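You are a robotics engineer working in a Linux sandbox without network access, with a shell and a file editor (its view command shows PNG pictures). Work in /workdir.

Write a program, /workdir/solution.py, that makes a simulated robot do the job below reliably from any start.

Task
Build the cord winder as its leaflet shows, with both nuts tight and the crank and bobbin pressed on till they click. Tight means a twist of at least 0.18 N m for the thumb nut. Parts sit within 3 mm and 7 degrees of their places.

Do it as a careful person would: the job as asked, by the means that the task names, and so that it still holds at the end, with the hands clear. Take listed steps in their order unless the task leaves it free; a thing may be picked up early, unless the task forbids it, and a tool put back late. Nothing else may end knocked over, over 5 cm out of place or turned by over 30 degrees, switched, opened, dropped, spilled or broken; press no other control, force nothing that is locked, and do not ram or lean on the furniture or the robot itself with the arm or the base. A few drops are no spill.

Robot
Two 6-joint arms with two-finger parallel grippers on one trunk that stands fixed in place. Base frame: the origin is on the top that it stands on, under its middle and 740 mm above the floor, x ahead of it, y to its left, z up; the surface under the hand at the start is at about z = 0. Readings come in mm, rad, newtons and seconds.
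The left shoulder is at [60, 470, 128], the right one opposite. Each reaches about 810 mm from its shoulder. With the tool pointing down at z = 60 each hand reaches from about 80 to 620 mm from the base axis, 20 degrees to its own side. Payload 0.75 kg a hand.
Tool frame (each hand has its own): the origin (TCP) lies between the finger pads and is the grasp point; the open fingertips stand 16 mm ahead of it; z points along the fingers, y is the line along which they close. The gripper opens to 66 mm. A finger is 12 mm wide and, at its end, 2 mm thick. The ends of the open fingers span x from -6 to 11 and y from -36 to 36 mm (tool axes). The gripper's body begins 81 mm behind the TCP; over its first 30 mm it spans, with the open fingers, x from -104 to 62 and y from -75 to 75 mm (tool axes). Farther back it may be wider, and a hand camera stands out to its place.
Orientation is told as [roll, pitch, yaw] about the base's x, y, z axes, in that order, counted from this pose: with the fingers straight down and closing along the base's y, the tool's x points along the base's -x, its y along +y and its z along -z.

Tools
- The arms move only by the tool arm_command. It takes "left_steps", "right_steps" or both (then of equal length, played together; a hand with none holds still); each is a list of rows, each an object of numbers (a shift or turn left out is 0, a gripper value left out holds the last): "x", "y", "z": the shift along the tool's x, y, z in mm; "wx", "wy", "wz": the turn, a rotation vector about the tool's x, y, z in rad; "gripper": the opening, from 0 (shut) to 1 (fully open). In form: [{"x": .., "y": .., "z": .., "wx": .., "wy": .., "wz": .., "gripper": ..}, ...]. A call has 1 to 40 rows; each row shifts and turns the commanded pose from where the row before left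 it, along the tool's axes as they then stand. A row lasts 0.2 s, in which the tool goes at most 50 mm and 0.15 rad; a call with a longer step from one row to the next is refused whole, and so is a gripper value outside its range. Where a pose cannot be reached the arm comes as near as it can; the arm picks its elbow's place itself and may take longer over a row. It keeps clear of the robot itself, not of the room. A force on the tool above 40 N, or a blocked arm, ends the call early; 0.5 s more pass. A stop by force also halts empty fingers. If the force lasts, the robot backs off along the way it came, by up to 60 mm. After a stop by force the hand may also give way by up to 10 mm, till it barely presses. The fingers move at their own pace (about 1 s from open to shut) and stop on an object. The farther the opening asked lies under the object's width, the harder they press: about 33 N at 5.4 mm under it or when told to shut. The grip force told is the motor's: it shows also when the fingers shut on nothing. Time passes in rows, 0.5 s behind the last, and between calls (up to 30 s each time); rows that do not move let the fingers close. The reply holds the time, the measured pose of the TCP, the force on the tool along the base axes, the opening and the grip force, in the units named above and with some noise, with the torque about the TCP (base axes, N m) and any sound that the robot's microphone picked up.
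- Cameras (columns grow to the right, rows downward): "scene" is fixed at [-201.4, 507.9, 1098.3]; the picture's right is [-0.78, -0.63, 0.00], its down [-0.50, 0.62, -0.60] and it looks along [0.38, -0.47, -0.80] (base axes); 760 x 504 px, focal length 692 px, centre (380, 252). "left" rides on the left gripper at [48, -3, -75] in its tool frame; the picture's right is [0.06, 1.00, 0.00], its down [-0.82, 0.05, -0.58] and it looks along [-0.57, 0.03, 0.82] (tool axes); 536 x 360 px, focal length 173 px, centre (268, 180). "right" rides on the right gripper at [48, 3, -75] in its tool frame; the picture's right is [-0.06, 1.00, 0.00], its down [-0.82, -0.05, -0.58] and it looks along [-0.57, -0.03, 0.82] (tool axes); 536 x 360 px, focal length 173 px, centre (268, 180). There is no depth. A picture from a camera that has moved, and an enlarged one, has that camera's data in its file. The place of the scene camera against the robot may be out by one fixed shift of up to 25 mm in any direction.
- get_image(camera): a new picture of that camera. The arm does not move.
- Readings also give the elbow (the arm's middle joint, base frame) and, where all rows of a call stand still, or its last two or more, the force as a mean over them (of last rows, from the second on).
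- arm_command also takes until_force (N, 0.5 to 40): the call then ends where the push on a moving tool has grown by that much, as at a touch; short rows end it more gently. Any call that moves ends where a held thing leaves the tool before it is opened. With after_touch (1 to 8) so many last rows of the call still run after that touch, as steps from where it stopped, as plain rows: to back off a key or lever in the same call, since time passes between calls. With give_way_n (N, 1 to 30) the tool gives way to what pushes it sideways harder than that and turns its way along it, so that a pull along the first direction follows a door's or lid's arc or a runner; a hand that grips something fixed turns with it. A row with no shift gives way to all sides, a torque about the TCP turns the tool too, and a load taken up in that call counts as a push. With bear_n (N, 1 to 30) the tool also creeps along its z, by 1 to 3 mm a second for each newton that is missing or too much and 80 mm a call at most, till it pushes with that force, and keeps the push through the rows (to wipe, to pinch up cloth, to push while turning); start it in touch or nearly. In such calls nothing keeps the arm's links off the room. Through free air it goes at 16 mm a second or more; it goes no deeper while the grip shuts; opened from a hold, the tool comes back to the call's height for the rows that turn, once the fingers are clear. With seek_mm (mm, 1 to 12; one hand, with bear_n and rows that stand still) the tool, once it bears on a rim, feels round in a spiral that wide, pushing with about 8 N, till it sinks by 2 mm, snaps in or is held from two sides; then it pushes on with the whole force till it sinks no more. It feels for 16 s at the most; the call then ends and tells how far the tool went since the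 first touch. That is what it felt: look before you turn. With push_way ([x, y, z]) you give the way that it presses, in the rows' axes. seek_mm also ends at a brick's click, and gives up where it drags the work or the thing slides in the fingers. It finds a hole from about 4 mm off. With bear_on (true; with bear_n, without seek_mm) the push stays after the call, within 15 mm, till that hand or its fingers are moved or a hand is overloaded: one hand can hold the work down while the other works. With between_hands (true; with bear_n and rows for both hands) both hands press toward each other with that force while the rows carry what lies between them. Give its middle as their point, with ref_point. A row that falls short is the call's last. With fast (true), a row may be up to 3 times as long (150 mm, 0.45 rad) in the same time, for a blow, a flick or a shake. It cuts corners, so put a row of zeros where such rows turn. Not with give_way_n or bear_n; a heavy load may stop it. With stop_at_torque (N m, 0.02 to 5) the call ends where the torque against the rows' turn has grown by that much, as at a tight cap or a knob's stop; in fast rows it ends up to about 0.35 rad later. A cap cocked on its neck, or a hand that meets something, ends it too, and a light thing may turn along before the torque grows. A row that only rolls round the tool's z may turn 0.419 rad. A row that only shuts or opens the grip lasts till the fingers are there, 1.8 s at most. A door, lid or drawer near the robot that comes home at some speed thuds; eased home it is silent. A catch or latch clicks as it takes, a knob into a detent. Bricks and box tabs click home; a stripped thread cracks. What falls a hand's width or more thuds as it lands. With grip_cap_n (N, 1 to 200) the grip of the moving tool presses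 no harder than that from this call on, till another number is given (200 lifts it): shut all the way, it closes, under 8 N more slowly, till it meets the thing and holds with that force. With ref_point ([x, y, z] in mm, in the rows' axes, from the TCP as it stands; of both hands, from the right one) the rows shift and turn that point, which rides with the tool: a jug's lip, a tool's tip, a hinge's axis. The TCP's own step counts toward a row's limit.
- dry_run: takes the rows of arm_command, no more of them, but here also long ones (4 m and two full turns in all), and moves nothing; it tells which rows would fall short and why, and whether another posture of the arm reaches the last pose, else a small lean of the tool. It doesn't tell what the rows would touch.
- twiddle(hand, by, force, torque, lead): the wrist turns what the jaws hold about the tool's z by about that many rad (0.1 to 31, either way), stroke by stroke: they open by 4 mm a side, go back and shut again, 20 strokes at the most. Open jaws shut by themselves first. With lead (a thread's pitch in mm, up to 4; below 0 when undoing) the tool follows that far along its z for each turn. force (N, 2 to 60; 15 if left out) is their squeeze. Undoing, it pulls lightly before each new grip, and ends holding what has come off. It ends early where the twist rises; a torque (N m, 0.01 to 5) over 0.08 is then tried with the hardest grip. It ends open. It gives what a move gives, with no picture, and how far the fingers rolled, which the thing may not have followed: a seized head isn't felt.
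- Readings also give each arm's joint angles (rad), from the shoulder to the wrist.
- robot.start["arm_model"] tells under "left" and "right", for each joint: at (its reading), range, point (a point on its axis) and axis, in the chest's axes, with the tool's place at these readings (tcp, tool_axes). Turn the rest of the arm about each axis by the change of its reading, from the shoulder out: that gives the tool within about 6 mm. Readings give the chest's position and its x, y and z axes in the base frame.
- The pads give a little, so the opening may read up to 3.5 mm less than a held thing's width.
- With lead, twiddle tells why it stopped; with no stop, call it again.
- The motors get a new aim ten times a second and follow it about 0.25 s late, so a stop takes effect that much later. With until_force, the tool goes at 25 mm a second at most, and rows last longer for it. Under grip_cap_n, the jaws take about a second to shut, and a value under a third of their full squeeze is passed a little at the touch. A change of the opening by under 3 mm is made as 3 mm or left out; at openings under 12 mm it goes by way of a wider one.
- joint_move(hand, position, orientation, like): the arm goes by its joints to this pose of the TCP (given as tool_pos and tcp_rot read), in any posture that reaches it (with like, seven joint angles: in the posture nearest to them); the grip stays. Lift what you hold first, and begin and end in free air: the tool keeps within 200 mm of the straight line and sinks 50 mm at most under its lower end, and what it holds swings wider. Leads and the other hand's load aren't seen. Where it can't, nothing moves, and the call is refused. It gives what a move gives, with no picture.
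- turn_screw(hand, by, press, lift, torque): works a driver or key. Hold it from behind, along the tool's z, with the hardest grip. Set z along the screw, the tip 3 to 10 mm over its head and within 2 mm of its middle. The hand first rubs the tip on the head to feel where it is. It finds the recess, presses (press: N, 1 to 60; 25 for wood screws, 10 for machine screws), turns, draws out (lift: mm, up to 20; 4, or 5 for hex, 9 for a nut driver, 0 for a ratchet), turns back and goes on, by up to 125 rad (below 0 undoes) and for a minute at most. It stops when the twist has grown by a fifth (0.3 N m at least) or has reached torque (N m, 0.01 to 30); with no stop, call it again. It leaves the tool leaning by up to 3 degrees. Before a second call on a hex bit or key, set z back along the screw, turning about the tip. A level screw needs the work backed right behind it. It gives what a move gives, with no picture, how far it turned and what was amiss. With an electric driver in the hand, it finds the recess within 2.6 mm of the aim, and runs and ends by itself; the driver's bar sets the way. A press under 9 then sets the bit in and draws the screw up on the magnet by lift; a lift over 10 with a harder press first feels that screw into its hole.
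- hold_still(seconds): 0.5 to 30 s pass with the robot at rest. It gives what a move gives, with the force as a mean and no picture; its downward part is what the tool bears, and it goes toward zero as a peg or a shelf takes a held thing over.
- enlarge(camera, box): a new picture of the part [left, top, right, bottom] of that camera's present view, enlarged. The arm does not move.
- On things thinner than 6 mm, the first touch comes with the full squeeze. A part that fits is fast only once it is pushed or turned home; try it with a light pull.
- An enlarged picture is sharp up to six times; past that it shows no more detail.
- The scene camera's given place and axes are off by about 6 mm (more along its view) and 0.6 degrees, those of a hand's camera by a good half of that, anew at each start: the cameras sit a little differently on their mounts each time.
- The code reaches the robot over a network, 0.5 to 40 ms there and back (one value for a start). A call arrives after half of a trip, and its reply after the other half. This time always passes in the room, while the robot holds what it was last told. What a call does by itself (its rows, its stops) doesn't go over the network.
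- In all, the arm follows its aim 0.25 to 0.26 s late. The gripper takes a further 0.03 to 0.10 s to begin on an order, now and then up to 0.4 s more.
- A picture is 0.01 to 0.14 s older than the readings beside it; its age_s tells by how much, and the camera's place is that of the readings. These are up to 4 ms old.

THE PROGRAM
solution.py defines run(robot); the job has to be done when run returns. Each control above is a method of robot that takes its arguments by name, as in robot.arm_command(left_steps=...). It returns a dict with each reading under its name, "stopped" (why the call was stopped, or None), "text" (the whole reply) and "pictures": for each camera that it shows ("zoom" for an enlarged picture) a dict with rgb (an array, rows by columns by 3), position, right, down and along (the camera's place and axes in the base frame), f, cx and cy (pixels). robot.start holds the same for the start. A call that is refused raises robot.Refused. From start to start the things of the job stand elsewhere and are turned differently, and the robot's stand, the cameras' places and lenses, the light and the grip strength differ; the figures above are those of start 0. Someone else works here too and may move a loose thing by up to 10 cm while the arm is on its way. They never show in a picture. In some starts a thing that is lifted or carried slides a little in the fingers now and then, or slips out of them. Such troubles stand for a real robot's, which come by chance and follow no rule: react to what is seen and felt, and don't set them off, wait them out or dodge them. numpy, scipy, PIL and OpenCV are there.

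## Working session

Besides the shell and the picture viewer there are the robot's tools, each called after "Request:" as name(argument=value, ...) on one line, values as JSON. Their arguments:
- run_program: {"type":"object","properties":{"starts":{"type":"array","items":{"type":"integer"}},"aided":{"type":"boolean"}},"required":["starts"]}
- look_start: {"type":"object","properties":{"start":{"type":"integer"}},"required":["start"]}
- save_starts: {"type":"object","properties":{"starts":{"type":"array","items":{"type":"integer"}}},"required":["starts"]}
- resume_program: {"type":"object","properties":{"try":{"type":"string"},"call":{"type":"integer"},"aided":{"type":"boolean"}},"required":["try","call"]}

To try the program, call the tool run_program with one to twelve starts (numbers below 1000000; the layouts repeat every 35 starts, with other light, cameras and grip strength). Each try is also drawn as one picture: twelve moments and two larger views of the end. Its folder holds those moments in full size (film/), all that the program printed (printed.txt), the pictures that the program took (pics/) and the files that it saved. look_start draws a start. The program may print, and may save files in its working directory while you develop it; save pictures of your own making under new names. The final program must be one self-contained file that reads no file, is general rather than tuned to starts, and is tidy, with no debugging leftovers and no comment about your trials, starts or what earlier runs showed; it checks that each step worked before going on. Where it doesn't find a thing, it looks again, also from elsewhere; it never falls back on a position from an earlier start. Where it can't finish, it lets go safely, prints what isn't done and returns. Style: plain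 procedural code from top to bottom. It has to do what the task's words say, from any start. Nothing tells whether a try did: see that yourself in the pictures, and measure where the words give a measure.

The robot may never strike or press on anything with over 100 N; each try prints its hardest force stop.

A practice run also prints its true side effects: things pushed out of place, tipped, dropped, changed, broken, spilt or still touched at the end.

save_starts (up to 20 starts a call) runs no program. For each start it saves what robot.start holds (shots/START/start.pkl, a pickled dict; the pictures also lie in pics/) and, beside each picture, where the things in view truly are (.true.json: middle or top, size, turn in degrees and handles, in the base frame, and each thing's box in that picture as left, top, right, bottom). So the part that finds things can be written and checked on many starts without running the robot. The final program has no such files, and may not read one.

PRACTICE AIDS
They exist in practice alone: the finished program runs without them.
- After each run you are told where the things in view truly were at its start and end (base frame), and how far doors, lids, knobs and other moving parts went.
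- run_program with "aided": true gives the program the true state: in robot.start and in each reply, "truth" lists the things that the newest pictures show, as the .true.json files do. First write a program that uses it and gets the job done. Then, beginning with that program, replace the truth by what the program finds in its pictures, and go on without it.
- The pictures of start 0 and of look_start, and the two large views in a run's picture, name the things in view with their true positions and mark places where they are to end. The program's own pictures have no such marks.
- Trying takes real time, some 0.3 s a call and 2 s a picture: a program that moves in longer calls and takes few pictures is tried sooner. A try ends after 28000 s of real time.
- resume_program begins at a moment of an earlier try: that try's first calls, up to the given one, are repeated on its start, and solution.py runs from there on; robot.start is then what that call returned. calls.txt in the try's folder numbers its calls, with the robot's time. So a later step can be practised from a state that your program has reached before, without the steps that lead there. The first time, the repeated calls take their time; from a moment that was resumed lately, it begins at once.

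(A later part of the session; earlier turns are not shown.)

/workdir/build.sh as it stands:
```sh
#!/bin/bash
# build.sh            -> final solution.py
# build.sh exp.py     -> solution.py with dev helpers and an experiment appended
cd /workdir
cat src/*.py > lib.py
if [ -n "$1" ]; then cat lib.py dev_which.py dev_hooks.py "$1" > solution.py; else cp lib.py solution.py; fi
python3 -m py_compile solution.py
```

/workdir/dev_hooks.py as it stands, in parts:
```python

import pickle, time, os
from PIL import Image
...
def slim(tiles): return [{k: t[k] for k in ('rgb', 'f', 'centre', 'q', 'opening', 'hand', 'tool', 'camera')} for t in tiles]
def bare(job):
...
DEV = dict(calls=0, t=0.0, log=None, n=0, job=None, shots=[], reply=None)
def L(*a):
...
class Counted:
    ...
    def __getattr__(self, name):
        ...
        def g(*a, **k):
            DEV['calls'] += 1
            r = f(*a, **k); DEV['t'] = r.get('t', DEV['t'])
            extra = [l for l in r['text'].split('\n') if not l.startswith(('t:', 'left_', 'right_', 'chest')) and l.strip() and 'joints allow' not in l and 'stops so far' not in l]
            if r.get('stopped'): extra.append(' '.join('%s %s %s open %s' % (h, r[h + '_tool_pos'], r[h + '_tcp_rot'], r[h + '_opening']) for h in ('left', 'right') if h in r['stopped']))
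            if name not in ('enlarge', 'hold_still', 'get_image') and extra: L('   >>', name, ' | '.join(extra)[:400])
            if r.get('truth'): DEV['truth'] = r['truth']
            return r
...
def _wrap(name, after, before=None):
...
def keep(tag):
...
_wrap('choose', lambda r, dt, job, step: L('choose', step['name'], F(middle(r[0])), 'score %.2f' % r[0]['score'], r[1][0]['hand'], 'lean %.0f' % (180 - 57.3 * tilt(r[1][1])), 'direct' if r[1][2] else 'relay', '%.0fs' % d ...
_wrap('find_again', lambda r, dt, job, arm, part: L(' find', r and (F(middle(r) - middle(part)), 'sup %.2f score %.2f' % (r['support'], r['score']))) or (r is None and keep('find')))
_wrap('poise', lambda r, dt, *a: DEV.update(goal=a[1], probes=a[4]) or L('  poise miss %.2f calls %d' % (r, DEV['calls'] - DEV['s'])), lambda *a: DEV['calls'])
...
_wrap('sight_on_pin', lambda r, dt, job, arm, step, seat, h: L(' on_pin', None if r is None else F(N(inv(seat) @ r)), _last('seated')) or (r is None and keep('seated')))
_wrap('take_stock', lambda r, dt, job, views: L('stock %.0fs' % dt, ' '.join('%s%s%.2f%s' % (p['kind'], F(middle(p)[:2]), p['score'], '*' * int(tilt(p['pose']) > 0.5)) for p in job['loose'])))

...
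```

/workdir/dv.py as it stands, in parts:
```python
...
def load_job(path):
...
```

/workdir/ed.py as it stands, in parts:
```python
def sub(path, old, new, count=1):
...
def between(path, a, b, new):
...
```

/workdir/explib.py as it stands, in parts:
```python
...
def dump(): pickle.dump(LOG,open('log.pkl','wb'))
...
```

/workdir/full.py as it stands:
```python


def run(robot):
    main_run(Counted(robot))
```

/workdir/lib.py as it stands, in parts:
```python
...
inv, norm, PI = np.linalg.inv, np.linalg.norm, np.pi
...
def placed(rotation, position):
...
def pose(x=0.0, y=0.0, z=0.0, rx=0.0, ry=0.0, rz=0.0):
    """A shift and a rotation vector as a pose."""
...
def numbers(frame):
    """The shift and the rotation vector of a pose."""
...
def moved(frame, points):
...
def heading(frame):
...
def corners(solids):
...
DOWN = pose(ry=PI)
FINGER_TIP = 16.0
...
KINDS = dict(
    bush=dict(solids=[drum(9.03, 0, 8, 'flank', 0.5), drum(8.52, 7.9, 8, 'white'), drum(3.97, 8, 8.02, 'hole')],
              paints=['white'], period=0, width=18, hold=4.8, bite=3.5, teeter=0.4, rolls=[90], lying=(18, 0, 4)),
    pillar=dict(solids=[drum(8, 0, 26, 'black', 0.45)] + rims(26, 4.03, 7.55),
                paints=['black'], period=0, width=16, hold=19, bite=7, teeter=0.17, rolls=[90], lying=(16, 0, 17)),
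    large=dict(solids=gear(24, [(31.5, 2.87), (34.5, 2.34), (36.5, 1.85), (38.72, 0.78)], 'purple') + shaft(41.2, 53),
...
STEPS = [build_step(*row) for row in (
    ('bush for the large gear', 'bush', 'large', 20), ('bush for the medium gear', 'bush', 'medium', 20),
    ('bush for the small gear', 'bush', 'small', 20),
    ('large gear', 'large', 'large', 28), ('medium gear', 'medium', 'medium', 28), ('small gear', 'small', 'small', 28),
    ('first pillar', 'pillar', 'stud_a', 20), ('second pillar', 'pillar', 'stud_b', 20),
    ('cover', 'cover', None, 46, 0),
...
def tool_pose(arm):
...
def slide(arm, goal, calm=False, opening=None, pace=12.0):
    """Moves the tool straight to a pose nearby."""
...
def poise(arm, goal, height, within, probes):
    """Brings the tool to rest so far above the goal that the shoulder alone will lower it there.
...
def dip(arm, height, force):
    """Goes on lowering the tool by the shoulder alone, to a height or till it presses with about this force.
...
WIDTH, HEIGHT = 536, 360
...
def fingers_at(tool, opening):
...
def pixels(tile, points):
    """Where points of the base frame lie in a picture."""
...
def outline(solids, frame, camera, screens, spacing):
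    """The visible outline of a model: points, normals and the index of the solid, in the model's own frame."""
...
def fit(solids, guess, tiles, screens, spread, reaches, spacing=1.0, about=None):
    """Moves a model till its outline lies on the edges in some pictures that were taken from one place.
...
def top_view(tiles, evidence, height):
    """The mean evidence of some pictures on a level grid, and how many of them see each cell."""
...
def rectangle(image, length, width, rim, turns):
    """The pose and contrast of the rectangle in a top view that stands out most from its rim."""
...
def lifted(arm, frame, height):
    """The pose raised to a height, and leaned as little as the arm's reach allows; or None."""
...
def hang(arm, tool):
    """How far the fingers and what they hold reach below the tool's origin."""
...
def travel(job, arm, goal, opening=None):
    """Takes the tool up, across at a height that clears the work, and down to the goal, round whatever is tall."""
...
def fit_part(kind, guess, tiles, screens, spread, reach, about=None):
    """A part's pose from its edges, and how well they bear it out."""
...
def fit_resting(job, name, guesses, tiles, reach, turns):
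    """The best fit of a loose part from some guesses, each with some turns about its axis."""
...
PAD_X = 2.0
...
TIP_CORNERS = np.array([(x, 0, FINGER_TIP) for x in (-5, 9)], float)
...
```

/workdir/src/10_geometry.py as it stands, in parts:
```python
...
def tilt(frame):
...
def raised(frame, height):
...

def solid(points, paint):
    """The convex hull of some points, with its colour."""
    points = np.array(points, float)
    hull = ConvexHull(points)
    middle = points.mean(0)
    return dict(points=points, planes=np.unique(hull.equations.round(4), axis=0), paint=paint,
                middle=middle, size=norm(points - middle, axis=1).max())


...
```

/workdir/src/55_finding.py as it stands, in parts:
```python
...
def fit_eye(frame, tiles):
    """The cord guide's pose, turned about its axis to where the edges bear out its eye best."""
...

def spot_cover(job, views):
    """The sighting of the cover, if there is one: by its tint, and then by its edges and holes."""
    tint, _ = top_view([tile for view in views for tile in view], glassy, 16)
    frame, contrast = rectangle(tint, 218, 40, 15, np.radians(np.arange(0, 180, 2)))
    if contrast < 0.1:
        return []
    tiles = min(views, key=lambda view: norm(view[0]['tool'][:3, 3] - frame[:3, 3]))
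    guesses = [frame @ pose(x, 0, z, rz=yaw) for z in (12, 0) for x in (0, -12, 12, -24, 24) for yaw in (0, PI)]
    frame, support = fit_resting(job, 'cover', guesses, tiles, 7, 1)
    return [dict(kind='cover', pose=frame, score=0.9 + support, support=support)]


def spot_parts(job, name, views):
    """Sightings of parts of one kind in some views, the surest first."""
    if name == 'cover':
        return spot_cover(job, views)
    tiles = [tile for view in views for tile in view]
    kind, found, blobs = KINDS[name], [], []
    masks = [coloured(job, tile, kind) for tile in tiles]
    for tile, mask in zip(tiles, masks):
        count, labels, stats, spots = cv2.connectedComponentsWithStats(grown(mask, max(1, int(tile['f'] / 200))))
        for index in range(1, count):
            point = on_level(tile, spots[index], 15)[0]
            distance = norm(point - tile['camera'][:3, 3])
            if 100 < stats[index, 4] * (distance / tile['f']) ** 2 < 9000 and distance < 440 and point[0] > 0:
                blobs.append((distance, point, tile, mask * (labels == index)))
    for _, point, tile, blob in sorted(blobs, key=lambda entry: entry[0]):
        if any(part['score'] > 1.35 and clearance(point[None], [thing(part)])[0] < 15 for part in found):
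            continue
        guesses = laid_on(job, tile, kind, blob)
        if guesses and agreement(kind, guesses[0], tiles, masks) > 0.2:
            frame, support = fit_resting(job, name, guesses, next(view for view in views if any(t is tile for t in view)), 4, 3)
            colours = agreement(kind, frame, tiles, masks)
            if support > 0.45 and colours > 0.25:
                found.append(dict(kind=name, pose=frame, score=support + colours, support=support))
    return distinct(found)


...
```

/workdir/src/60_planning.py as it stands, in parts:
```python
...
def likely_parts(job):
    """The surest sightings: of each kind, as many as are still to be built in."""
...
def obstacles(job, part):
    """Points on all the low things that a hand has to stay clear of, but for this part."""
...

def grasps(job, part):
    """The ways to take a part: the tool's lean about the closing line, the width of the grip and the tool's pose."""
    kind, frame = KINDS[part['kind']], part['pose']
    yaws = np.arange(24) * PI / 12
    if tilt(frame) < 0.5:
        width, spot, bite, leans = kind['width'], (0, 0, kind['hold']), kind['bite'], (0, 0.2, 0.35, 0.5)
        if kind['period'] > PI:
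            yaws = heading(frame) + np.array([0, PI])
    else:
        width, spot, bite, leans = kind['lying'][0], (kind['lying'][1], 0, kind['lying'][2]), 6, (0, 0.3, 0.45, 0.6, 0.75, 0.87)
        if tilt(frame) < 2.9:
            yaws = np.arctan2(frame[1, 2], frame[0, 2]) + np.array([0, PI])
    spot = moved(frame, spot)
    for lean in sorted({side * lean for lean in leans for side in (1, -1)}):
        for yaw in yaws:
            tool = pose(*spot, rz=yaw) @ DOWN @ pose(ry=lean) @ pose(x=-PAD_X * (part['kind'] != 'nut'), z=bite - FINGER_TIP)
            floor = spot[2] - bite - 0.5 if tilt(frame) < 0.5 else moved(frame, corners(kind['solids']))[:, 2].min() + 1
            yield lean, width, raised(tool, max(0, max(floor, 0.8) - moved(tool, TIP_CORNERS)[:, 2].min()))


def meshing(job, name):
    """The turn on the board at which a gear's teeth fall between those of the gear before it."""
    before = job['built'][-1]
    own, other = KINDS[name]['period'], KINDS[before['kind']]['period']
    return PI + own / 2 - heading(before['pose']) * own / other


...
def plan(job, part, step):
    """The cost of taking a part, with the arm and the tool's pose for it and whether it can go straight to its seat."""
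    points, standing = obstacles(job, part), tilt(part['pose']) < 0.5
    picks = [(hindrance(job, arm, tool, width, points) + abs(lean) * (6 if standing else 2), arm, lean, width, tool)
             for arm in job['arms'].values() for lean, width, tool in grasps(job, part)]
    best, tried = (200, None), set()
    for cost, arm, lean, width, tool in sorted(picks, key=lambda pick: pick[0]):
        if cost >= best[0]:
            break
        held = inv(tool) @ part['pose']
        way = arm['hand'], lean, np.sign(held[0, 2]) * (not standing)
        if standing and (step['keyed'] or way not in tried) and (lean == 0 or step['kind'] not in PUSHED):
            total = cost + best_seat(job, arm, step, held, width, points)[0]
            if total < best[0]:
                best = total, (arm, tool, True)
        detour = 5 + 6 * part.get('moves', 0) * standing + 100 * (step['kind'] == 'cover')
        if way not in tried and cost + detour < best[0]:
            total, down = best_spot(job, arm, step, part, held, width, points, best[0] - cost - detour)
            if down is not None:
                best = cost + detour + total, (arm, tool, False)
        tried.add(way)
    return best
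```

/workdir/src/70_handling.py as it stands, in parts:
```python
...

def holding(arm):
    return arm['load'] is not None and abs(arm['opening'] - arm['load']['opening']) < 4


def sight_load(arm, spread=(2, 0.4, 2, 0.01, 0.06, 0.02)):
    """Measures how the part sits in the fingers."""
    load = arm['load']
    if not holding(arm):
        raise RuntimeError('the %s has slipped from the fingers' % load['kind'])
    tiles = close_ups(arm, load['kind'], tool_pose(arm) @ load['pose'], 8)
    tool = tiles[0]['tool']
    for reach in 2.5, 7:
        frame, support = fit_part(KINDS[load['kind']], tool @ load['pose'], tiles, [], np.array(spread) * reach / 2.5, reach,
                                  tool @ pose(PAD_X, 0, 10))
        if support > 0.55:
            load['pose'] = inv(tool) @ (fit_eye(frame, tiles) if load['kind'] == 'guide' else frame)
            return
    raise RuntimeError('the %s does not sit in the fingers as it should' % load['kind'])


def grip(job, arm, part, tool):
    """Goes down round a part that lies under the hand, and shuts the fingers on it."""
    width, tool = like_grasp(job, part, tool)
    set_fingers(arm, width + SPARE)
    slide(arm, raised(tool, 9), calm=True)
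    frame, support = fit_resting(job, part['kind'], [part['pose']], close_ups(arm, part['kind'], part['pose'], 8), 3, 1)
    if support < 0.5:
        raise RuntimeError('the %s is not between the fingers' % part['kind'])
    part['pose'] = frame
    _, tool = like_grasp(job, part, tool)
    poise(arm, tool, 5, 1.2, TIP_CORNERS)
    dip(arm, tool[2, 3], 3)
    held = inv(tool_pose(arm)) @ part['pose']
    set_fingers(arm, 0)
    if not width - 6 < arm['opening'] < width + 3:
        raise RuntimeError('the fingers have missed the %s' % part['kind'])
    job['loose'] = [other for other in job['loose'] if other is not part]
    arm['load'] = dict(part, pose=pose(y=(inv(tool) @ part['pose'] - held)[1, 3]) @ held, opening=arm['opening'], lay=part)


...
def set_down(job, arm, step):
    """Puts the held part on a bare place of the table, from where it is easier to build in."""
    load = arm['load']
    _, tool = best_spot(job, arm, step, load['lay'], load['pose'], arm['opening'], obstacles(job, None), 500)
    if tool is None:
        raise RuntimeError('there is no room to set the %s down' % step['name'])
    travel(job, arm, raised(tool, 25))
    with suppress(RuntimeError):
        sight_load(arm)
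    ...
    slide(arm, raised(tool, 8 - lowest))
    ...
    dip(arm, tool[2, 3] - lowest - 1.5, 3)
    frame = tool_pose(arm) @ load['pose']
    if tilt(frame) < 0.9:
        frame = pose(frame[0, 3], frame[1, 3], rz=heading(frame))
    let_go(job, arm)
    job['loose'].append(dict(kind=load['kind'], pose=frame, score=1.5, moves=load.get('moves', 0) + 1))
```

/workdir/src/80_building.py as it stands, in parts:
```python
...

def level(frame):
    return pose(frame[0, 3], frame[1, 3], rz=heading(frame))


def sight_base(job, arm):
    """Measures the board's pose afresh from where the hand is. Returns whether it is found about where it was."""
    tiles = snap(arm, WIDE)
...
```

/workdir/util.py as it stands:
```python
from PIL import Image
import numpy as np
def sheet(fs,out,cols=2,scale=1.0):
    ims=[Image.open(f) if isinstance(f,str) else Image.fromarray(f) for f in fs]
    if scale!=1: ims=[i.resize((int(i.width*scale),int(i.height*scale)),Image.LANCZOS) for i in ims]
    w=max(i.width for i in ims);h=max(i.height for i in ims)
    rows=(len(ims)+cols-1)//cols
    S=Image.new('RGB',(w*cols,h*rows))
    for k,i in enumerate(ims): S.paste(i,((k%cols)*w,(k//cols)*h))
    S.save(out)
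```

```bash
cd /workdir; cat exp.py
```

```text
def rise(job, arm):
    for k in range(12):
        slide(arm, raised(tool_pose(arm), 11))
        L('z', F(tool_pose(arm)[:3, 3]), 'force', F(arm['force']), 'grip', arm['reply']['right_grip_force'])
        sight_load(arm)
        L('   rot', F(N(arm['load']['pose'] @ inv(DEV.setdefault('h0', arm['load']['pose'])))))


def run(robot):
    job, D = attach(robot, find_checkpoint(robot))
    step = STEPS[8]
    try: arm, direct = take(job, step)
    except RuntimeError: pass
```

```bash
cd /workdir && grep -n "" runs/030_start0/log.txt | sed -n '/DONE second pillar/,$p' | cut -c1-200 | head -16; ls runs/030_start0/*.pkl runs/030_start5/*.pkl | tr '\n' ' '; cat t25.py | head -40; cat sheet.sh
```

```text
147:508/695 DONE second pillar cpu 58
148:508/695 checkpoint 508
149:508/695 choose cover [424.2 -173.6 14.6] score 1.64 right lean -0 direct 0s
150:514/706  find None
151:514/706 choose cover [422.2 -186.6 14.3] score 1.53 right lean -0 direct 0s
152:519/712  find ('[0.1 -0.2 0.1]', 'sup 0.62 score 1.52')
153:526/722   poise miss 0.57 calls 1
154:528/724   dip left -1.4 calls 2 force [-6.4 -4.7 0.9] off [0.0 -0.9 
155:529/726   shut to 39.2 force 32.7
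156:535/731 !! sight_load the cover does not sit in the fingers as it should
157:535/731 checkpoint 535
158:547/747 !! sight_load the cover does not sit in the fingers as it should
159:550/754    >> arm_command stops so far: 1, the hardest at 40 N | stopped in row 5 (right hand): the force on the tool passed its limit at 40 N (the readings are from after the stop); the commanded
160:550/754 !! drive the right arm was stopped in row 5 (right hand): the force on the tool passed its limit at 40 N (the readings are from after the stop); the commanded pose is now the measured one
161:550/754 checkpoint 550
162:552/756    >> arm_command stops so far: 1, the hardest at 40 N
runs/030_start0/ck_131.pkl runs/030_start0/ck_181.pkl runs/030_start0/ck_226.pkl runs/030_start0/ck_271.pkl runs/030_start0/ck_320.pkl runs/030_start0/ck_366.pkl runs/030_start0/ck_410.pkl runs/030_start0/ck_460.pkl runs/030_start0/ck_508.pkl runs/030_start0/ck_535.pkl runs/030_start0/ck_550.pkl runs/030_start0/ck_566.pkl runs/030_start0/ck_582.pkl runs/030_start0/ck_591.pkl runs/030_start0/err_535_0.pkl runs/030_start0/err_535_1.pkl runs/030_start0/err_547_0.pkl runs/030_start0/err_547_1.pkl runs/030_start0/err_550_0.pkl runs/030_start0/err_550_1.pkl runs/030_start0/err_563_0.pkl runs/030_start0/err_563_1.pkl runs/030_start0/err_566_0.pkl runs/030_start0/err_566_1.pkl runs/030_start0/err_579_0.pkl runs/030_start0/err_579_1.pkl runs/030_start0/err_582_0.pkl runs/030_start0/err_582_1.pkl runs/030_start0/err_591_0.pkl runs/030_start0/err_591_1.pkl runs/030_start0/err_599_0.pkl runs/030_start0/err_599_1.pkl runs/030_start0/err_607_0.pkl runs/030_start0/err_607_1.pkl runs/030_start0/find_514_0.pkl runs/030_start0/find_514_1.pkl runs/030_start5/ck_1057.pkl runs/030_start5/ck_131.pkl runs/030_start5/ck_1445.pkl runs/030_start5/ck_178.pkl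 runs/030_start5/ck_1833.pkl runs/030_start5/ck_225.pkl runs/030_start5/ck_271.pkl runs/030_start5/ck_315.pkl runs/030_start5/ck_377.pkl runs/030_start5/ck_455.pkl runs/030_start5/ck_504.pkl runs/030_start5/ck_551.pkl runs/030_start5/ck_572.pkl runs/030_start5/ck_669.pkl runs/030_start5/err_1057_0.pkl runs/030_start5/err_1057_1.pkl runs/030_start5/err_1445_0.pkl runs/030_start5/err_1445_1.pkl runs/030_start5/err_1833_0.pkl runs/030_start5/err_1833_1.pkl runs/030_start5/err_2224_0.pkl runs/030_start5/err_2224_1.pkl runs/030_start5/err_572_0.pkl runs/030_start5/err_572_1.pkl runs/030_start5/err_669_0.pkl runs/030_start5/err_669_1.pkl runs/030_start5/find_1057_0.pkl runs/030_start5/find_1057_1.pkl runs/030_start5/find_1142_0.pkl runs/030_start5/find_1142_1.pkl runs/030_start5/find_1202_0.pkl runs/030_start5/find_1202_1.pkl runs/030_start5/find_1262_0.pkl runs/030_start5/find_1262_1.pkl runs/030_start5/find_1323_0.pkl runs/030_start5/find_1323_1.pkl runs/030_start5/find_1384_0.pkl runs/030_start5/find_1384_1.pkl runs/030_start5/find_1445_0.pkl runs/030_start5/find_1445_1.pkl runs/030_start5/find_1530_0.pkl runs/030_start5/find_1530_1.pkl runs/030_start5/find_1591_0.pkl runs/030_start5/find_1591_1.pkl runs/030_start5/find_1651_0.pkl runs/030_start5/find_1651_1.pkl runs/030_start5/find_1712_0.pkl runs/030_start5/find_1712_1.pkl runs/030_start5/find_1773_0.pkl runs/030_start5/find_1773_1.pkl runs/030_start5/find_1833_0.pkl runs/030_start5/find_1833_1.pkl runs/030_start5/find_1919_0.pkl runs/030_start5/find_1919_1.pkl runs/030_start5/find_1980_0.pkl runs/030_start5/find_1980_1.pkl runs/030_start5/find_2041_0.pkl runs/030_start5/find_2041_1.pkl runs/030_start5/find_2102_0.pkl runs/030_start5/find_2102_1.pkl runs/030_start5/find_2163_0.pkl runs/030_start5/find_2163_1.pkl runs/030_start5/find_2224_0.pkl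 runs/030_start5/find_2224_1.pkl runs/030_start5/find_754_0.pkl runs/030_start5/find_754_1.pkl runs/030_start5/find_815_0.pkl runs/030_start5/find_815_1.pkl runs/030_start5/find_876_0.pkl runs/030_start5/find_876_1.pkl runs/030_start5/find_936_0.pkl runs/030_start5/find_936_1.pkl runs/030_start5/find_997_0.pkl runs/030_start5/find_997_1.pkl runs/030_start5/seated_1081_0.pkl runs/030_start5/seated_1081_1.pkl runs/030_start5/seated_1469_0.pkl runs/030_start5/seated_1469_1.pkl runs/030_start5/seated_1858_0.pkl runs/030_start5/seated_1858_1.pkl runs/030_start5/seated_596_0.pkl runs/030_start5/seated_596_1.pkl runs/030_start5/seated_693_0.pkl runs/030_start5/seated_693_1.pkl from dv import *
D=pickle.load(open('runs/020_start2/cover.pkl','rb')); job=D['job']; arm=job['arms']['right']
F=lambda v:'['+' '.join('%5.2f'%x for x in np.ravel(v))+']'
def model(holes): return [block((-109,109),(-20,20),(0,6),'glass')]+[drum(r,z-0.01,z+0.01,'glass',x=x) for x,r in holes for z in (0,6)]
H=[(-95,3.9),(-39.9,7),(17.7,3.9),(54.2,7),(95,3.9)]
ims=[]
for s in D['shots']:
    tiles=[posed(t,arm) for t in s]; res=[]
    for k in (0,1):
        T,sup,own=fit(model(H),D['part']['pose']@pose(rz=PI*k),tiles[4:],[],(5,5,1.5,.012,.012,.05),(7,4,2.2,1.2,0.6),0.8)
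        res.append((sup[own>0].mean(),T)); print(k,'%.2f %.2f'%(sup[own==0].mean(),sup[own>0].mean()),F(numbers(T)))
    T=max(res,key=lambda r:r[0])[1]
    for x,r in H:
        for z in (0,6):
            best=[]
            for dx in np.arange(-1.5,1.6,0.15):
                for rr in np.arange(r-1,r+1,0.1):
                    a=np.arange(60)*PI/30; P=np.c_[x+dx+rr*np.cos(a),rr*np.sin(a),a*0+z]; Q=P+0.25*np.c_[np.cos(a),np.sin(a),a*0]; R=2*P-Q
                    v=[]
                    for t in tiles[4:]:
                        u=pixels(t,moved(T,P))
                        if (u>3).all() and (u<(533,357)).all():
                            im=t['rgb'].astype(np.float32); v.append(norm(sample(im,pixels(t,moved(T,Q))[None])-sample(im,pixels(t,moved(T,R))[None]),axis=2).mean())
                    if v: best.append((np.mean(v),x+dx,rr))
            if best: print('  ',x,z,F(max(best)))
    ims.append(np.hstack([draw(t,model(H),T,step=1.5) for t in tiles[4:]]))
Image.fromarray(np.vstack(ims)).save('pics/c.png')
#!/bin/bash
# sheet.sh cols files... -> pics/a.jpg
python3 - "$@" <<'PY'
import sys
from PIL import Image
c=int(sys.argv[1]); ims=[Image.open(n).convert('RGB') for n in sys.argv[2:]]
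w=1200//c; ims=[m.resize((w,m.height*w//m.width)) for m in ims]; h=max(m.height for m in ims)
W=Image.new('RGB',(w*c,h*((len(ims)+c-1)//c)))
for i,m in enumerate(ims): W.paste(m,(w*(i%c),h*(i//c)))
W.save('/workdir/pics/a.jpg',quality=85)
PY
```

```bash
cd /workdir && cat dv.py; cat > off.py <<'EOF'
from lib import *
import pickle, time
from PIL import Image
np.set_printoptions(precision=2, suppress=True, linewidth=200)
def N(T): return numbers(T) * [1, 1, 1, 57.3, 57.3, 57.3]
def F(v): return '[' + ' '.join('%.1f' % x for x in np.ravel(v)) + ']'
def load(path):
    D = pickle.load(open(path, 'rb')); tiles = D['tiles']
    for t in tiles: t['fingers'] = fingers_at(t['tool'], t['opening'])
    return D['job'], tiles
def over(tiles, things):
    ims = []
    for t in tiles:
        img = t['rgb'].copy()
        for solids, T in things:
            P, _, _ = outline(solids, T, t['camera'], t['fingers'], 1.5)
            for u in pixels(t, moved(T, P)):
                if 0 <= u[0] < WIDTH - 1 and 0 <= u[1] < HEIGHT - 1: img[int(u[1]):int(u[1]) + 2, int(u[0]):int(u[0]) + 2] = (0, 255, 0)
        ims.append(img)
    return ims
def sheet(ims, cols, w=1400):
    cw = w // cols; ch = cw * 360 // 536
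    W = Image.new('RGB', (cw * cols, ch * ((len(ims) + cols - 1) // cols)))
    for i, m in enumerate(ims): W.paste(Image.fromarray(m).resize((cw, ch)), (cw * (i % cols), ch * (i // cols)))
    W.save('pics/a.jpg', quality=85)
EOF
./build.sh; cat > t26.py <<'EOF'
from off import *
ims=[]
for k in 0,1:
    job,tiles=load('runs/030_start0/find_514_%d.pkl'%k)
    print(len(tiles))
job,tiles=load('runs/030_start0/find_514_1.pkl')
prior=[p for p in pickle.load(open('runs/030_start0/ck_508.pkl','rb'))['job']['loose'] if p['kind']=='cover'][0]['pose']
print(F(N(prior)))
tint,_=top_view(tiles,glassy,16); fr,c=rectangle(tint,218,40,15,np.radians(np.arange(0,180,2))); print('rect',F(N(inv(prior)@fr)),c)
for x in (0,-7,7,14.2,-14.2):
  for yaw in 0,PI:
    f,s=fit_resting(job,'cover',[prior@pose(x,rz=yaw)],tiles,7,1); print(x,yaw>0,F(N(inv(prior)@f)),'%.2f'%s)
f,s=fit_resting(job,'cover',[prior],tiles,7,1)
ims=over(tiles,[(KINDS['cover']['solids'],f)])
job,tiles=load('runs/030_start5/find_754_0.pkl'); ims+=over(tiles,[])
job,tiles=load('runs/030_start5/find_754_1.pkl'); ims+=over(tiles,[])[:3]
sheet(ims,3)
EOF
python3 t26.py
```

```text
import pickle,types,time,json,sys
from lib import *
from util import sheet
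from PIL import Image
np.set_printoptions(precision=2,suppress=True,linewidth=200)
def quad(ts): return np.vstack([np.hstack([t['rgb'] for t in ts[i:i+2]]) for i in (0,2)])
def truth_of(s):
    T=json.load(open('/workdir/shots/%d/pics/000_scene.true.json'%s)); return T if isinstance(T,list) else T['things']
def load(s,run='010'):
    D=pickle.load(open('/workdir/runs/%s_start%d/s.pkl'%(run,s),'rb'))
    r=types.SimpleNamespace(start=D['start']); return D,{h:make_arm(r,h) for h in('left','right')}
def fresh(D,arms):
    for g in D['survey']+D['cal']+D['fingers']:
        for t in g: posed(t,arms[t['hand']])
def draw(tile,solids,T,screens=[],img=None,col=(0,255,0),step=0.5,gamma=1):
    img=(255*(tile['rgb']/255.)**gamma).astype(np.uint8) if img is None else img
    P,N,o=outline(solids,T,tile['camera'],screens,step)
    for u in pixels(tile,moved(T,P)):
        if 0<=u[0]<img.shape[1] and 0<=u[1]<img.shape[0]: img[int(u[1]),int(u[0])]=col
    return img
def load_job(path):
    D=pickle.load(open('/workdir/runs/%s/s.pkl'%path,'rb')); job=D['job']
    tiles=refresh(job,D['views']); return job,D['views'],tiles
def topimg(tiles,h=0):
    im=np.dstack([top_view(tiles,lambda t:t['rgb'][...,c],h)[0] for c in range(3)])
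    return np.uint8(np.clip(im,0,255))
def upimg(im): return np.ascontiguousarray(im.swapaxes(0,1)[::-1,::-1])
1
3
[424.2 -173.6 11.6 -0.3 0.2 -93.4]
rect [44.1 -0.2 -11.7 0.1 -0.5 179.4] 0.34861181520613654
0 False [-1.0 -1.2 -0.3 0.3 -0.4 -0.0] 0.76
0 True [0.3 -1.3 -0.7 0.3 -0.2 180.0] 0.56
-7 False [-1.0 -1.2 -0.3 0.3 -0.4 -0.0] 0.76
-7 True [-1.4 -1.2 -0.5 -1.0 -0.4 180.0] 0.55
7 False [-1.0 -1.2 -0.3 0.3 -0.4 -0.0] 0.76
7 True [13.2 -1.3 -0.3 -0.8 -0.3 180.0] 0.63
14.2 False [11.8 -1.3 -0.5 0.0 -0.3 -0.0] 0.51
14.2 True [13.2 -1.3 -0.3 -0.7 -0.3 180.0] 0.63
-14.2 False [-13.7 -1.3 -0.6 0.0 -0.4 -0.0] 0.51
-14.2 True [-13.6 -1.3 -0.6 -0.5 0.1 180.0] 0.54
```

View /workdir/pics/a.jpg

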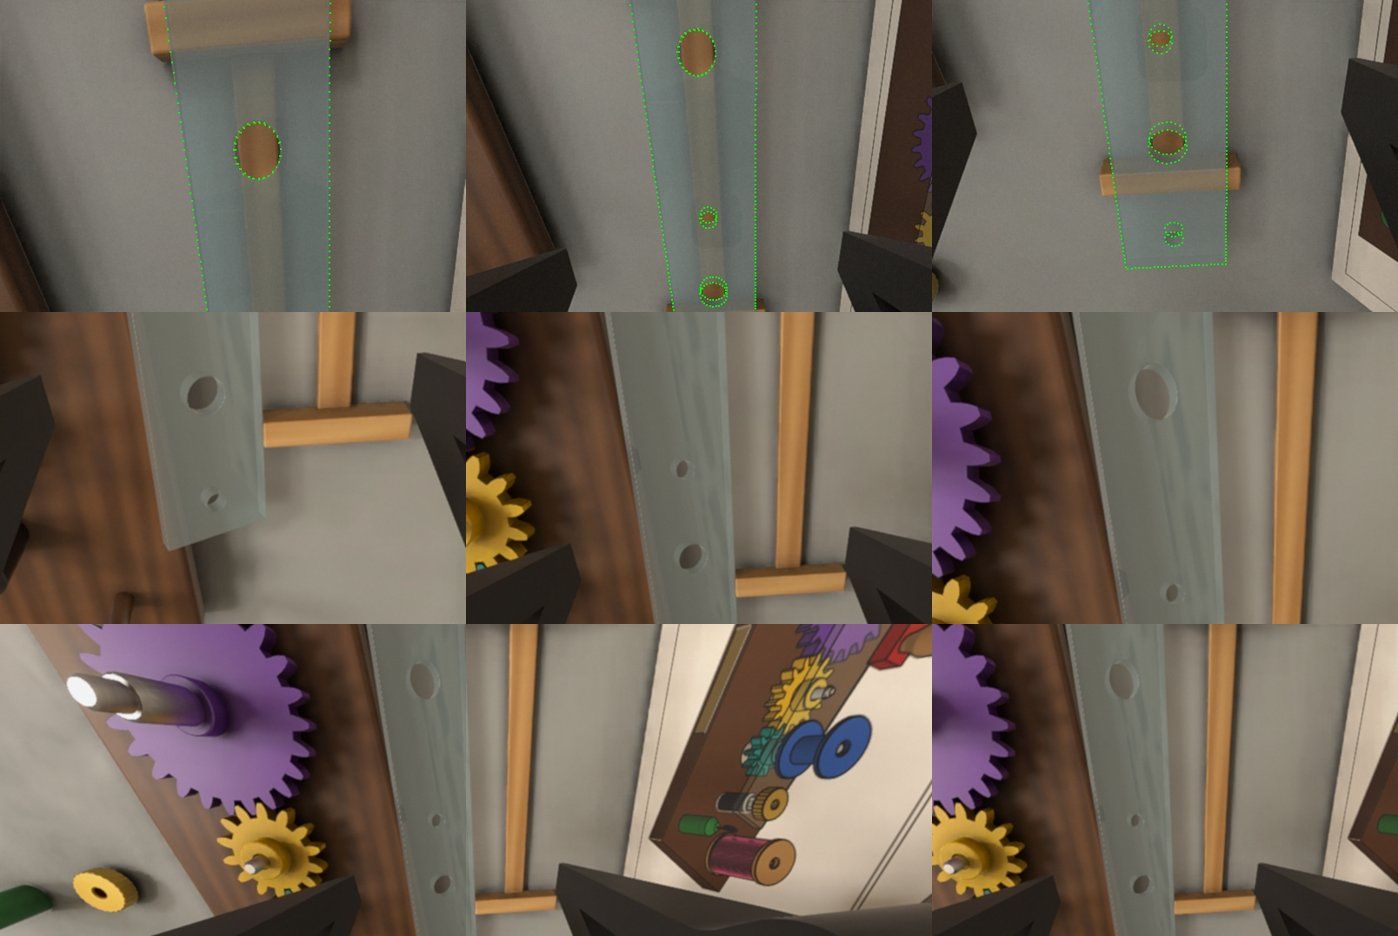

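```bash
cd /workdir && ls runs/*/s.pkl | tr '\n' ' '; cat > t27.py <<'EOF'
from off import *
import glob
def cover2(job, views):
    kind=KINDS['cover']
    tint, _ = top_view([tile for view in views for tile in view], glassy, 16)
    rough, contrast = rectangle(tint, 218, 40, 15, np.radians(np.arange(0, 180, 2)))
    tiles = min(views, key=lambda view: norm(view[0]['tool'][:3, 3] - rough[:3, 3]))
    eye=tiles[0]['camera'][:3,3]
    out=[]
    for z,roll in (12,0),(0,0),(9,.45),(9,-.45),(15,.9),(15,-.9):
        g=pose(*((eye-rough[:3,3])*(z+3-16)/(eye[2]-16)*(1,1,0)))@rough@pose(z=z,rx=roll)
        res=[]
        for y in (0,-8,8):
            f,s,o=fit(kind['solids'][:1],g@pose(y=y),tiles,[],(0.1,8,2,0.05,0.02,0.1),(8,4,2,1),2.0)
            res.append((s.mean(),f))
        s0,f=max(res,key=lambda r:r[0])
        res=[]
        for x in range(-50,51,10):
            for yaw in 0,PI:
                res.append(fit_part(kind,f@pose(x,rz=yaw),tiles,[],(6,3,3,0.05,0.02,0.05),6))
        f,s=max(res,key=lambda r:r[1]); print('  ',z,roll,'%.2f %.2f'%(s0,s),F(f[:3,3]),F(f[:3,2]*57),'%.0f'%(57.3*heading(f)), '2nd %.2f'%sorted(r[1] for r in res if norm(r[0][:3,3]-f[:3,3])>3 or r[0][:3,0]@f[:3,0]<0)[-1])
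        out.append((s,f))
    return max(out,key=lambda r:r[0])[1]
ims=[]
for p in ['runs/030_start0/find_514_1.pkl','runs/030_start5/find_754_0.pkl','runs/030_start5/find_754_1.pkl']:
    job,tiles=load(p); t0=time.time(); print(p); f=cover2(job,[tiles]); print(time.time()-t0)
    ims+=over(tiles,[(KINDS['cover']['solids'],f)])[:3]
sheet(ims,3,1000)
EOF
python3 t27.py
```

```text
runs/010_start11/s.pkl runs/010_start14/s.pkl runs/010_start15/s.pkl runs/010_start6/s.pkl runs/012_start2/s.pkl runs/030_start0/find_514_1.pkl
   12 0 0.73 0.76 [423.0 -172.5 11.3] [-0.2 0.4 57.0] -93 2nd 0.63
   0 0 0.72 0.76 [423.0 -172.5 11.3] [-0.1 0.4 57.0] -93 2nd 0.63
   9 0.45 0.74 0.76 [423.0 -172.5 11.3] [0.9 0.4 57.0] -93 2nd 0.63
   9 -0.45 0.74 0.76 [423.1 -172.5 11.4] [-1.0 0.5 57.0] -93 2nd 0.63
   15 0.9 0.72 0.51 [421.2 -199.4 27.2] [32.3 -1.6 46.9] -93 2nd 0.51
   15 -0.9 0.67 0.48 [431.1 -185.5 19.3] [-50.3 3.0 26.7] 87 2nd 0.48
7.542811870574951
runs/030_start5/find_754_0.pkl
   12 0 0.75 0.58 [424.8 -27.4 6.0] [-0.4 1.8 57.0] -92 2nd 0.54
   0 0 0.69 0.58 [424.8 -27.4 5.9] [-0.3 1.8 57.0] -92 2nd 0.54
   9 0.45 0.73 0.74 [424.3 -27.3 11.1] [24.4 0.7 51.5] -92 2nd 0.62
   9 -0.45 0.74 0.59 [425.1 -27.3 6.7] [-7.4 2.0 56.5] -92 2nd 0.54
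   15 0.9 0.48 0.53 [425.2 -27.3 11.0] [32.3 0.1 47.0] -92 2nd 0.45
   15 -0.9 0.45 0.35 [419.9 -23.4 9.8] [-43.4 2.7 36.8] -92 2nd 0.34
7.4246485233306885
runs/030_start5/find_754_1.pkl
   12 0 0.75 0.61 [424.7 -27.6 5.8] [-0.3 1.8 57.0] -92 2nd 0.58
   0 0 0.69 0.61 [424.6 -27.6 5.6] [1.0 1.7 57.0] -92 2nd 0.58
   9 0.45 0.72 0.73 [424.3 -27.4 11.2] [24.4 0.5 51.5] -92 2nd 0.65
   9 -0.45 0.72 0.62 [425.0 -27.7 6.4] [-7.7 1.9 56.5] -92 2nd 0.58
   15 0.9 0.65 0.73 [424.3 -27.3 11.5] [25.0 0.4 51.2] -92 2nd 0.59
   15 -0.9 0.50 0.38 [416.8 -74.3 3.3] [-42.4 1.2 38.1] -93 2nd 0.38
8.78493356704712
```

```bash
cd /workdir && cat ed.py && cat > e1.py <<'EOF'
from ed import *
between('src/55_finding.py', 'def spot_cover(', 'def spot_parts(', '''def spot_cover(job, views):
    """The sighting of the cover, if there is one: by its tint, then by its long edges, and last by its holes and ends."""
    tint, _ = top_view([tile for view in views for tile in view], glassy, 16)
    rough, contrast = rectangle(tint, 218, 40, 15, np.radians(np.arange(0, 180, 2)))
    if contrast < 0.1:
        return []
    tiles = min(views, key=lambda view: norm(view[0]['tool'][:3, 3] - rough[:3, 3]))
    kind, eye, fits = KINDS['cover'], tiles[0]['camera'][:3, 3], []
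    for height, roll in (12, 0), (0, 0), (9, 0.45), (9, -0.45), (25, 0), (45, 0), (15, 0.9), (15, -0.9), (30, 0.45), (30, -0.45):
        guess = pose(*((eye - rough[:3, 3])[:2] * (height - 13) / (eye[2] - 16))) @ rough @ pose(z=height, rx=roll)
        strips = [fit(kind['solids'][:1], guess @ pose(y=y), tiles, [], (0.1, 8, 2, 0.05, 0.02, 0.1), (8, 4, 2, 1), 2.0)
                  for y in (0, -8, 8)]
        strip = max(strips, key=lambda result: result[1].sum())[0]
        fits += [fit_part(kind, strip @ pose(x, rz=yaw), tiles, [], (6, 3, 3, 0.05, 0.02, 0.05), 6)
                 for x in range(-50, 51, 10) for yaw in (0, PI)]
        frame, support = max(fits, key=lambda result: result[1])
        if support > 0.68:
            break
    if tilt(frame) < 0.1:
        frame, support = fit_resting(job, 'cover', [raised(level(frame), frame[2, 3])], tiles, 3, 1)
    return [dict(kind='cover', pose=frame, score=0.9 + support, support=support)]


''')
sub('src/80_building.py', '''def level(frame):
    return pose(frame[0, 3], frame[1, 3], rz=heading(frame))


''', '')
sub('src/10_geometry.py', '''def solid(points''', '''def level(frame):
    """The pose under this one that lies flat on the table."""
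    return pose(frame[0, 3], frame[1, 3], rz=heading(frame))


def solid(points''')
between('src/70_handling.py', '    for reach in 2.5, 7:', 'def grip(', '''    pivot = tool @ pose(PAD_X, 0, 10)
    for reach, swings in (2.5, [0]), (7, [0]), (7, np.arange(-1.5, 1.6, 0.15)):
        frame, support = max((fit_part(KINDS[load['kind']], pivot @ pose(ry=swing) @ inv(pivot) @ tool @ load['pose'], tiles, [],
                                       np.array(spread) * reach / 2.5, reach, pivot) for swing in swings),
                             key=lambda result: result[1])
        if support > 0.55:
            load['pose'] = inv(tool) @ (fit_eye(frame, tiles) if load['kind'] == 'guide' else frame)
            return
    raise RuntimeError('the %s does not sit in the fingers as it should' % load['kind'])


''')
between('src/70_handling.py', "    travel(job, arm, raised(tool, 25))", "    frame = tool_pose(arm) @ load['pose']\n", '''    travel(job, arm, lifted(arm, tool, job['top'] + hang(arm, tool)))
    with suppress(RuntimeError):
        sight_load(arm)
    goal = raised(tool, hang(arm, tool) - tool[2, 3])
    if sink(arm, raised(goal, 8)):
        poise(arm, goal, 5, 3, TIP_CORNERS)
        dip(arm, goal[2, 3] - 1.5, 3)
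''')
sub('src/70_handling.py', "        frame = pose(frame[0, 3], frame[1, 3], rz=heading(frame))\n", "        frame = level(frame)\n")
sub('src/70_handling.py', '''def holding(arm):''', '''def sink(arm, goal):
    """Lowers the tool to a pose in short steps. Returns whether it got there with nothing in the way."""
    for height in np.arange(0, max(tool_pose(arm)[2, 3] - goal[2, 3] - 5, 1), 15)[::-1]:
        slide(arm, lifted(arm, goal, goal[2, 3] + height))
        if tool_pose(arm)[2, 3] > goal[2, 3] + height + 9:
            return False
    return True


def holding(arm):''')
EOF
python3 e1.py && ./build.sh && cat > t28.py <<'EOF'
from off import *
import glob
for p in ['runs/030_start0/find_514_1.pkl','runs/030_start5/find_754_0.pkl','runs/030_start5/find_754_1.pkl']:
    job,tiles=load(p); t0=time.time(); r=spot_cover(job,[tiles])[0]; print(F(N(r['pose'])),r['support'],time.time()-t0)
import dv
for p in ['012_start2']:
    job,views,tiles=dv.load_job(p); job.setdefault('built',[]); t0=time.time(); r=spot_cover(job,views)[0]; print(F(N(r['pose'])),r['support'],time.time()-t0)
EOF
python3 t28.py
```

```text
def sub(path, old, new, count=1):
    path='/workdir/'+path; s=open(path).read(); assert old in s, (path, old); open(path,'w').write(s.replace(old,new,count))
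def between(path, a, b, new):
    path='/workdir/'+path; s=open(path).read(); i=s.index(a); j=s.index(b,i) if b else len(s); open(path,'w').write(s[:i]+new+s[j:])
[423.0 -172.5 11.3 -0.2 -0.4 -93.4] 0.7605136688077966 1.7835121154785156
[424.3 -27.3 11.1 -21.0 19.0 -91.0] 0.7433935527689505 4.744401693344116
[424.3 -27.4 11.2 -20.9 19.1 -91.0] 0.7309828368225383 5.847005605697632
[412.5 -78.5 11.5 -0.2 0.4 -86.5] 0.7229568231850936 1.892965316772461
```

```bash
cd /workdir && cat > e1.py <<'EOF'
from ed import *
between('src/60_planning.py', 'def grasps(', 'def meshing(', '''def standing(part):
    return tilt(part['pose']) < 0.5 or part['kind'] == 'cover'


def grasps(job, part):
    """The ways to take a part: the tool's lean about the closing line, the width of the grip and the tool's pose."""
    kind, frame = KINDS[part['kind']], part['pose']
    yaws, slope = np.arange(24) * PI / 12, np.eye(3)
    if standing(part):
        width, spot, bite, leans = kind['width'], (0, 0, kind['hold']), kind['bite'], (0, 0.2, 0.35, 0.5)
        slope = (frame if tilt(frame) > 0.08 else level(frame))[:3, :3]
        if kind['period'] > PI:
            yaws = 0, PI
    else:
        width, spot, bite, leans = kind['lying'][0], (kind['lying'][1], 0, kind['lying'][2]), 6, (0, 0.3, 0.45, 0.6, 0.75, 0.87)
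        if tilt(frame) < PI - 0.15:
            yaws = np.arctan2(frame[1, 2], frame[0, 2]) + np.array([0, PI])
    floor = 0.8 if standing(part) else max(0.8, moved(frame, corners(kind['solids']))[:, 2].min() + 1)
    tips = np.vstack([TIP_CORNERS + (0, side * width / 2, 0) for side in (1, -1)])
    for lean in sorted({side * lean for lean in leans for side in (1, -1)}):
        for yaw in yaws:
            tool = pose(rz=yaw) @ DOWN @ pose(ry=lean) @ pose(x=-PAD_X * (part['kind'] != 'nut'), z=bite - FINGER_TIP)
            tool = raised(tool, standing(part) * max(0, -bite - 0.5 - moved(tool, tips)[:, 2].min()))
            tool = placed(slope, moved(frame, spot)) @ tool
            yield lean, width, raised(tool, max(0, floor - moved(tool, tips)[:, 2].min()))


''')
sub('src/60_planning.py', "points, standing = obstacles(job, part), tilt(part['pose']) < 0.5", "points, upright = obstacles(job, part), standing(part)")
sub('src/60_planning.py', "(6 if standing else 2)", "(6 if upright else 2)")
sub('src/60_planning.py', "(not standing)", "(not upright)")
sub('src/60_planning.py', "if standing and (step", "if upright and (step")
sub('src/60_planning.py', "* standing + 100", "* upright + 100")
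sub('dev_hooks.py', "            DEV['calls'] += 1\n", "            DEV['calls'] += 1\n            if DEV['t'] > DEV.get('limit', 3000): L('!! time limit'); raise SystemExit\n")
sub('dev_hooks.py', "or (r is None and keep('find')))", "or (r is None and len(glob.glob('find_*')) < 12 and keep('find')))")
sub('dev_hooks.py', "import pickle, time, os", "import pickle, time, os, glob")
sub('dev_hooks.py', "_wrap('take_stock', lambda r, dt, job, views: L(", "_wrap('take_stock', lambda r, dt, job, views: (len(glob.glob('stock_*')) < 3 and pickle.dump(dict(job=bare(job), views=[slim(v) for v in views]), open('stock_%d.pkl' % DEV['calls'], 'wb'))) or L(")
EOF
python3 e1.py && ./build.sh full.py && df -h /workdir | tail -1 && du -sh runs && cat > t28.py <<'EOF'
from off import *
job,tiles=load('runs/030_start5/find_754_0.pkl'); r=spot_cover(job,[tiles])[0]; job['loose']=[p for p in job['loose'] if p['kind']!='cover']+[r]
c,(arm,tool,d)=plan(job,r,STEPS[8]); print(c,arm['hand'],F(tool[:3,3]),F(tool[:3,2]*57),d,F(N(inv(tool)@r['pose'])))
job=pickle.load(open('runs/030_start5/ck_131.pkl','rb'))['job']
for p in likely_parts(job):
    if p['kind'] in('bush','large','crank','nut'):
        c,(arm,tool,d)=plan(job,p,[s for s in STEPS if s['kind']==p['kind']][0]); print(p['kind'],'%.1f'%c,arm['hand'],F(tool[:3,3]),F(tool[:3,2]*57),d)
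EOF
python3 t28.py
```

```text
/dev/vda        252G  3.5G   78G   5% /
2.1G	runs
25.168457899807894 right [429.2 -33.2 24.3] [-20.4 26.7 -46.1] True [-1.3 1.0 15.2 -0.0 151.4 -0.0]
crank 8.6 left [435.7 244.9 17.4] [-23.0 9.2 -51.3] False
large 1.2 left [195.3 112.1 25.7] [11.3 0.5 -55.9] True
nut 2.1 left [221.2 -66.7 19.4] [-0.0 0.0 -57.0] True
bush 2.0 right [455.2 -297.2 17.5] [11.3 -0.0 -55.9] True
bush 2.0 right [133.4 -229.0 17.8] [-10.9 -2.9 -55.9] True
bush 2.0 right [524.1 -427.9 18.0] [5.8 -9.7 -55.9] True
```

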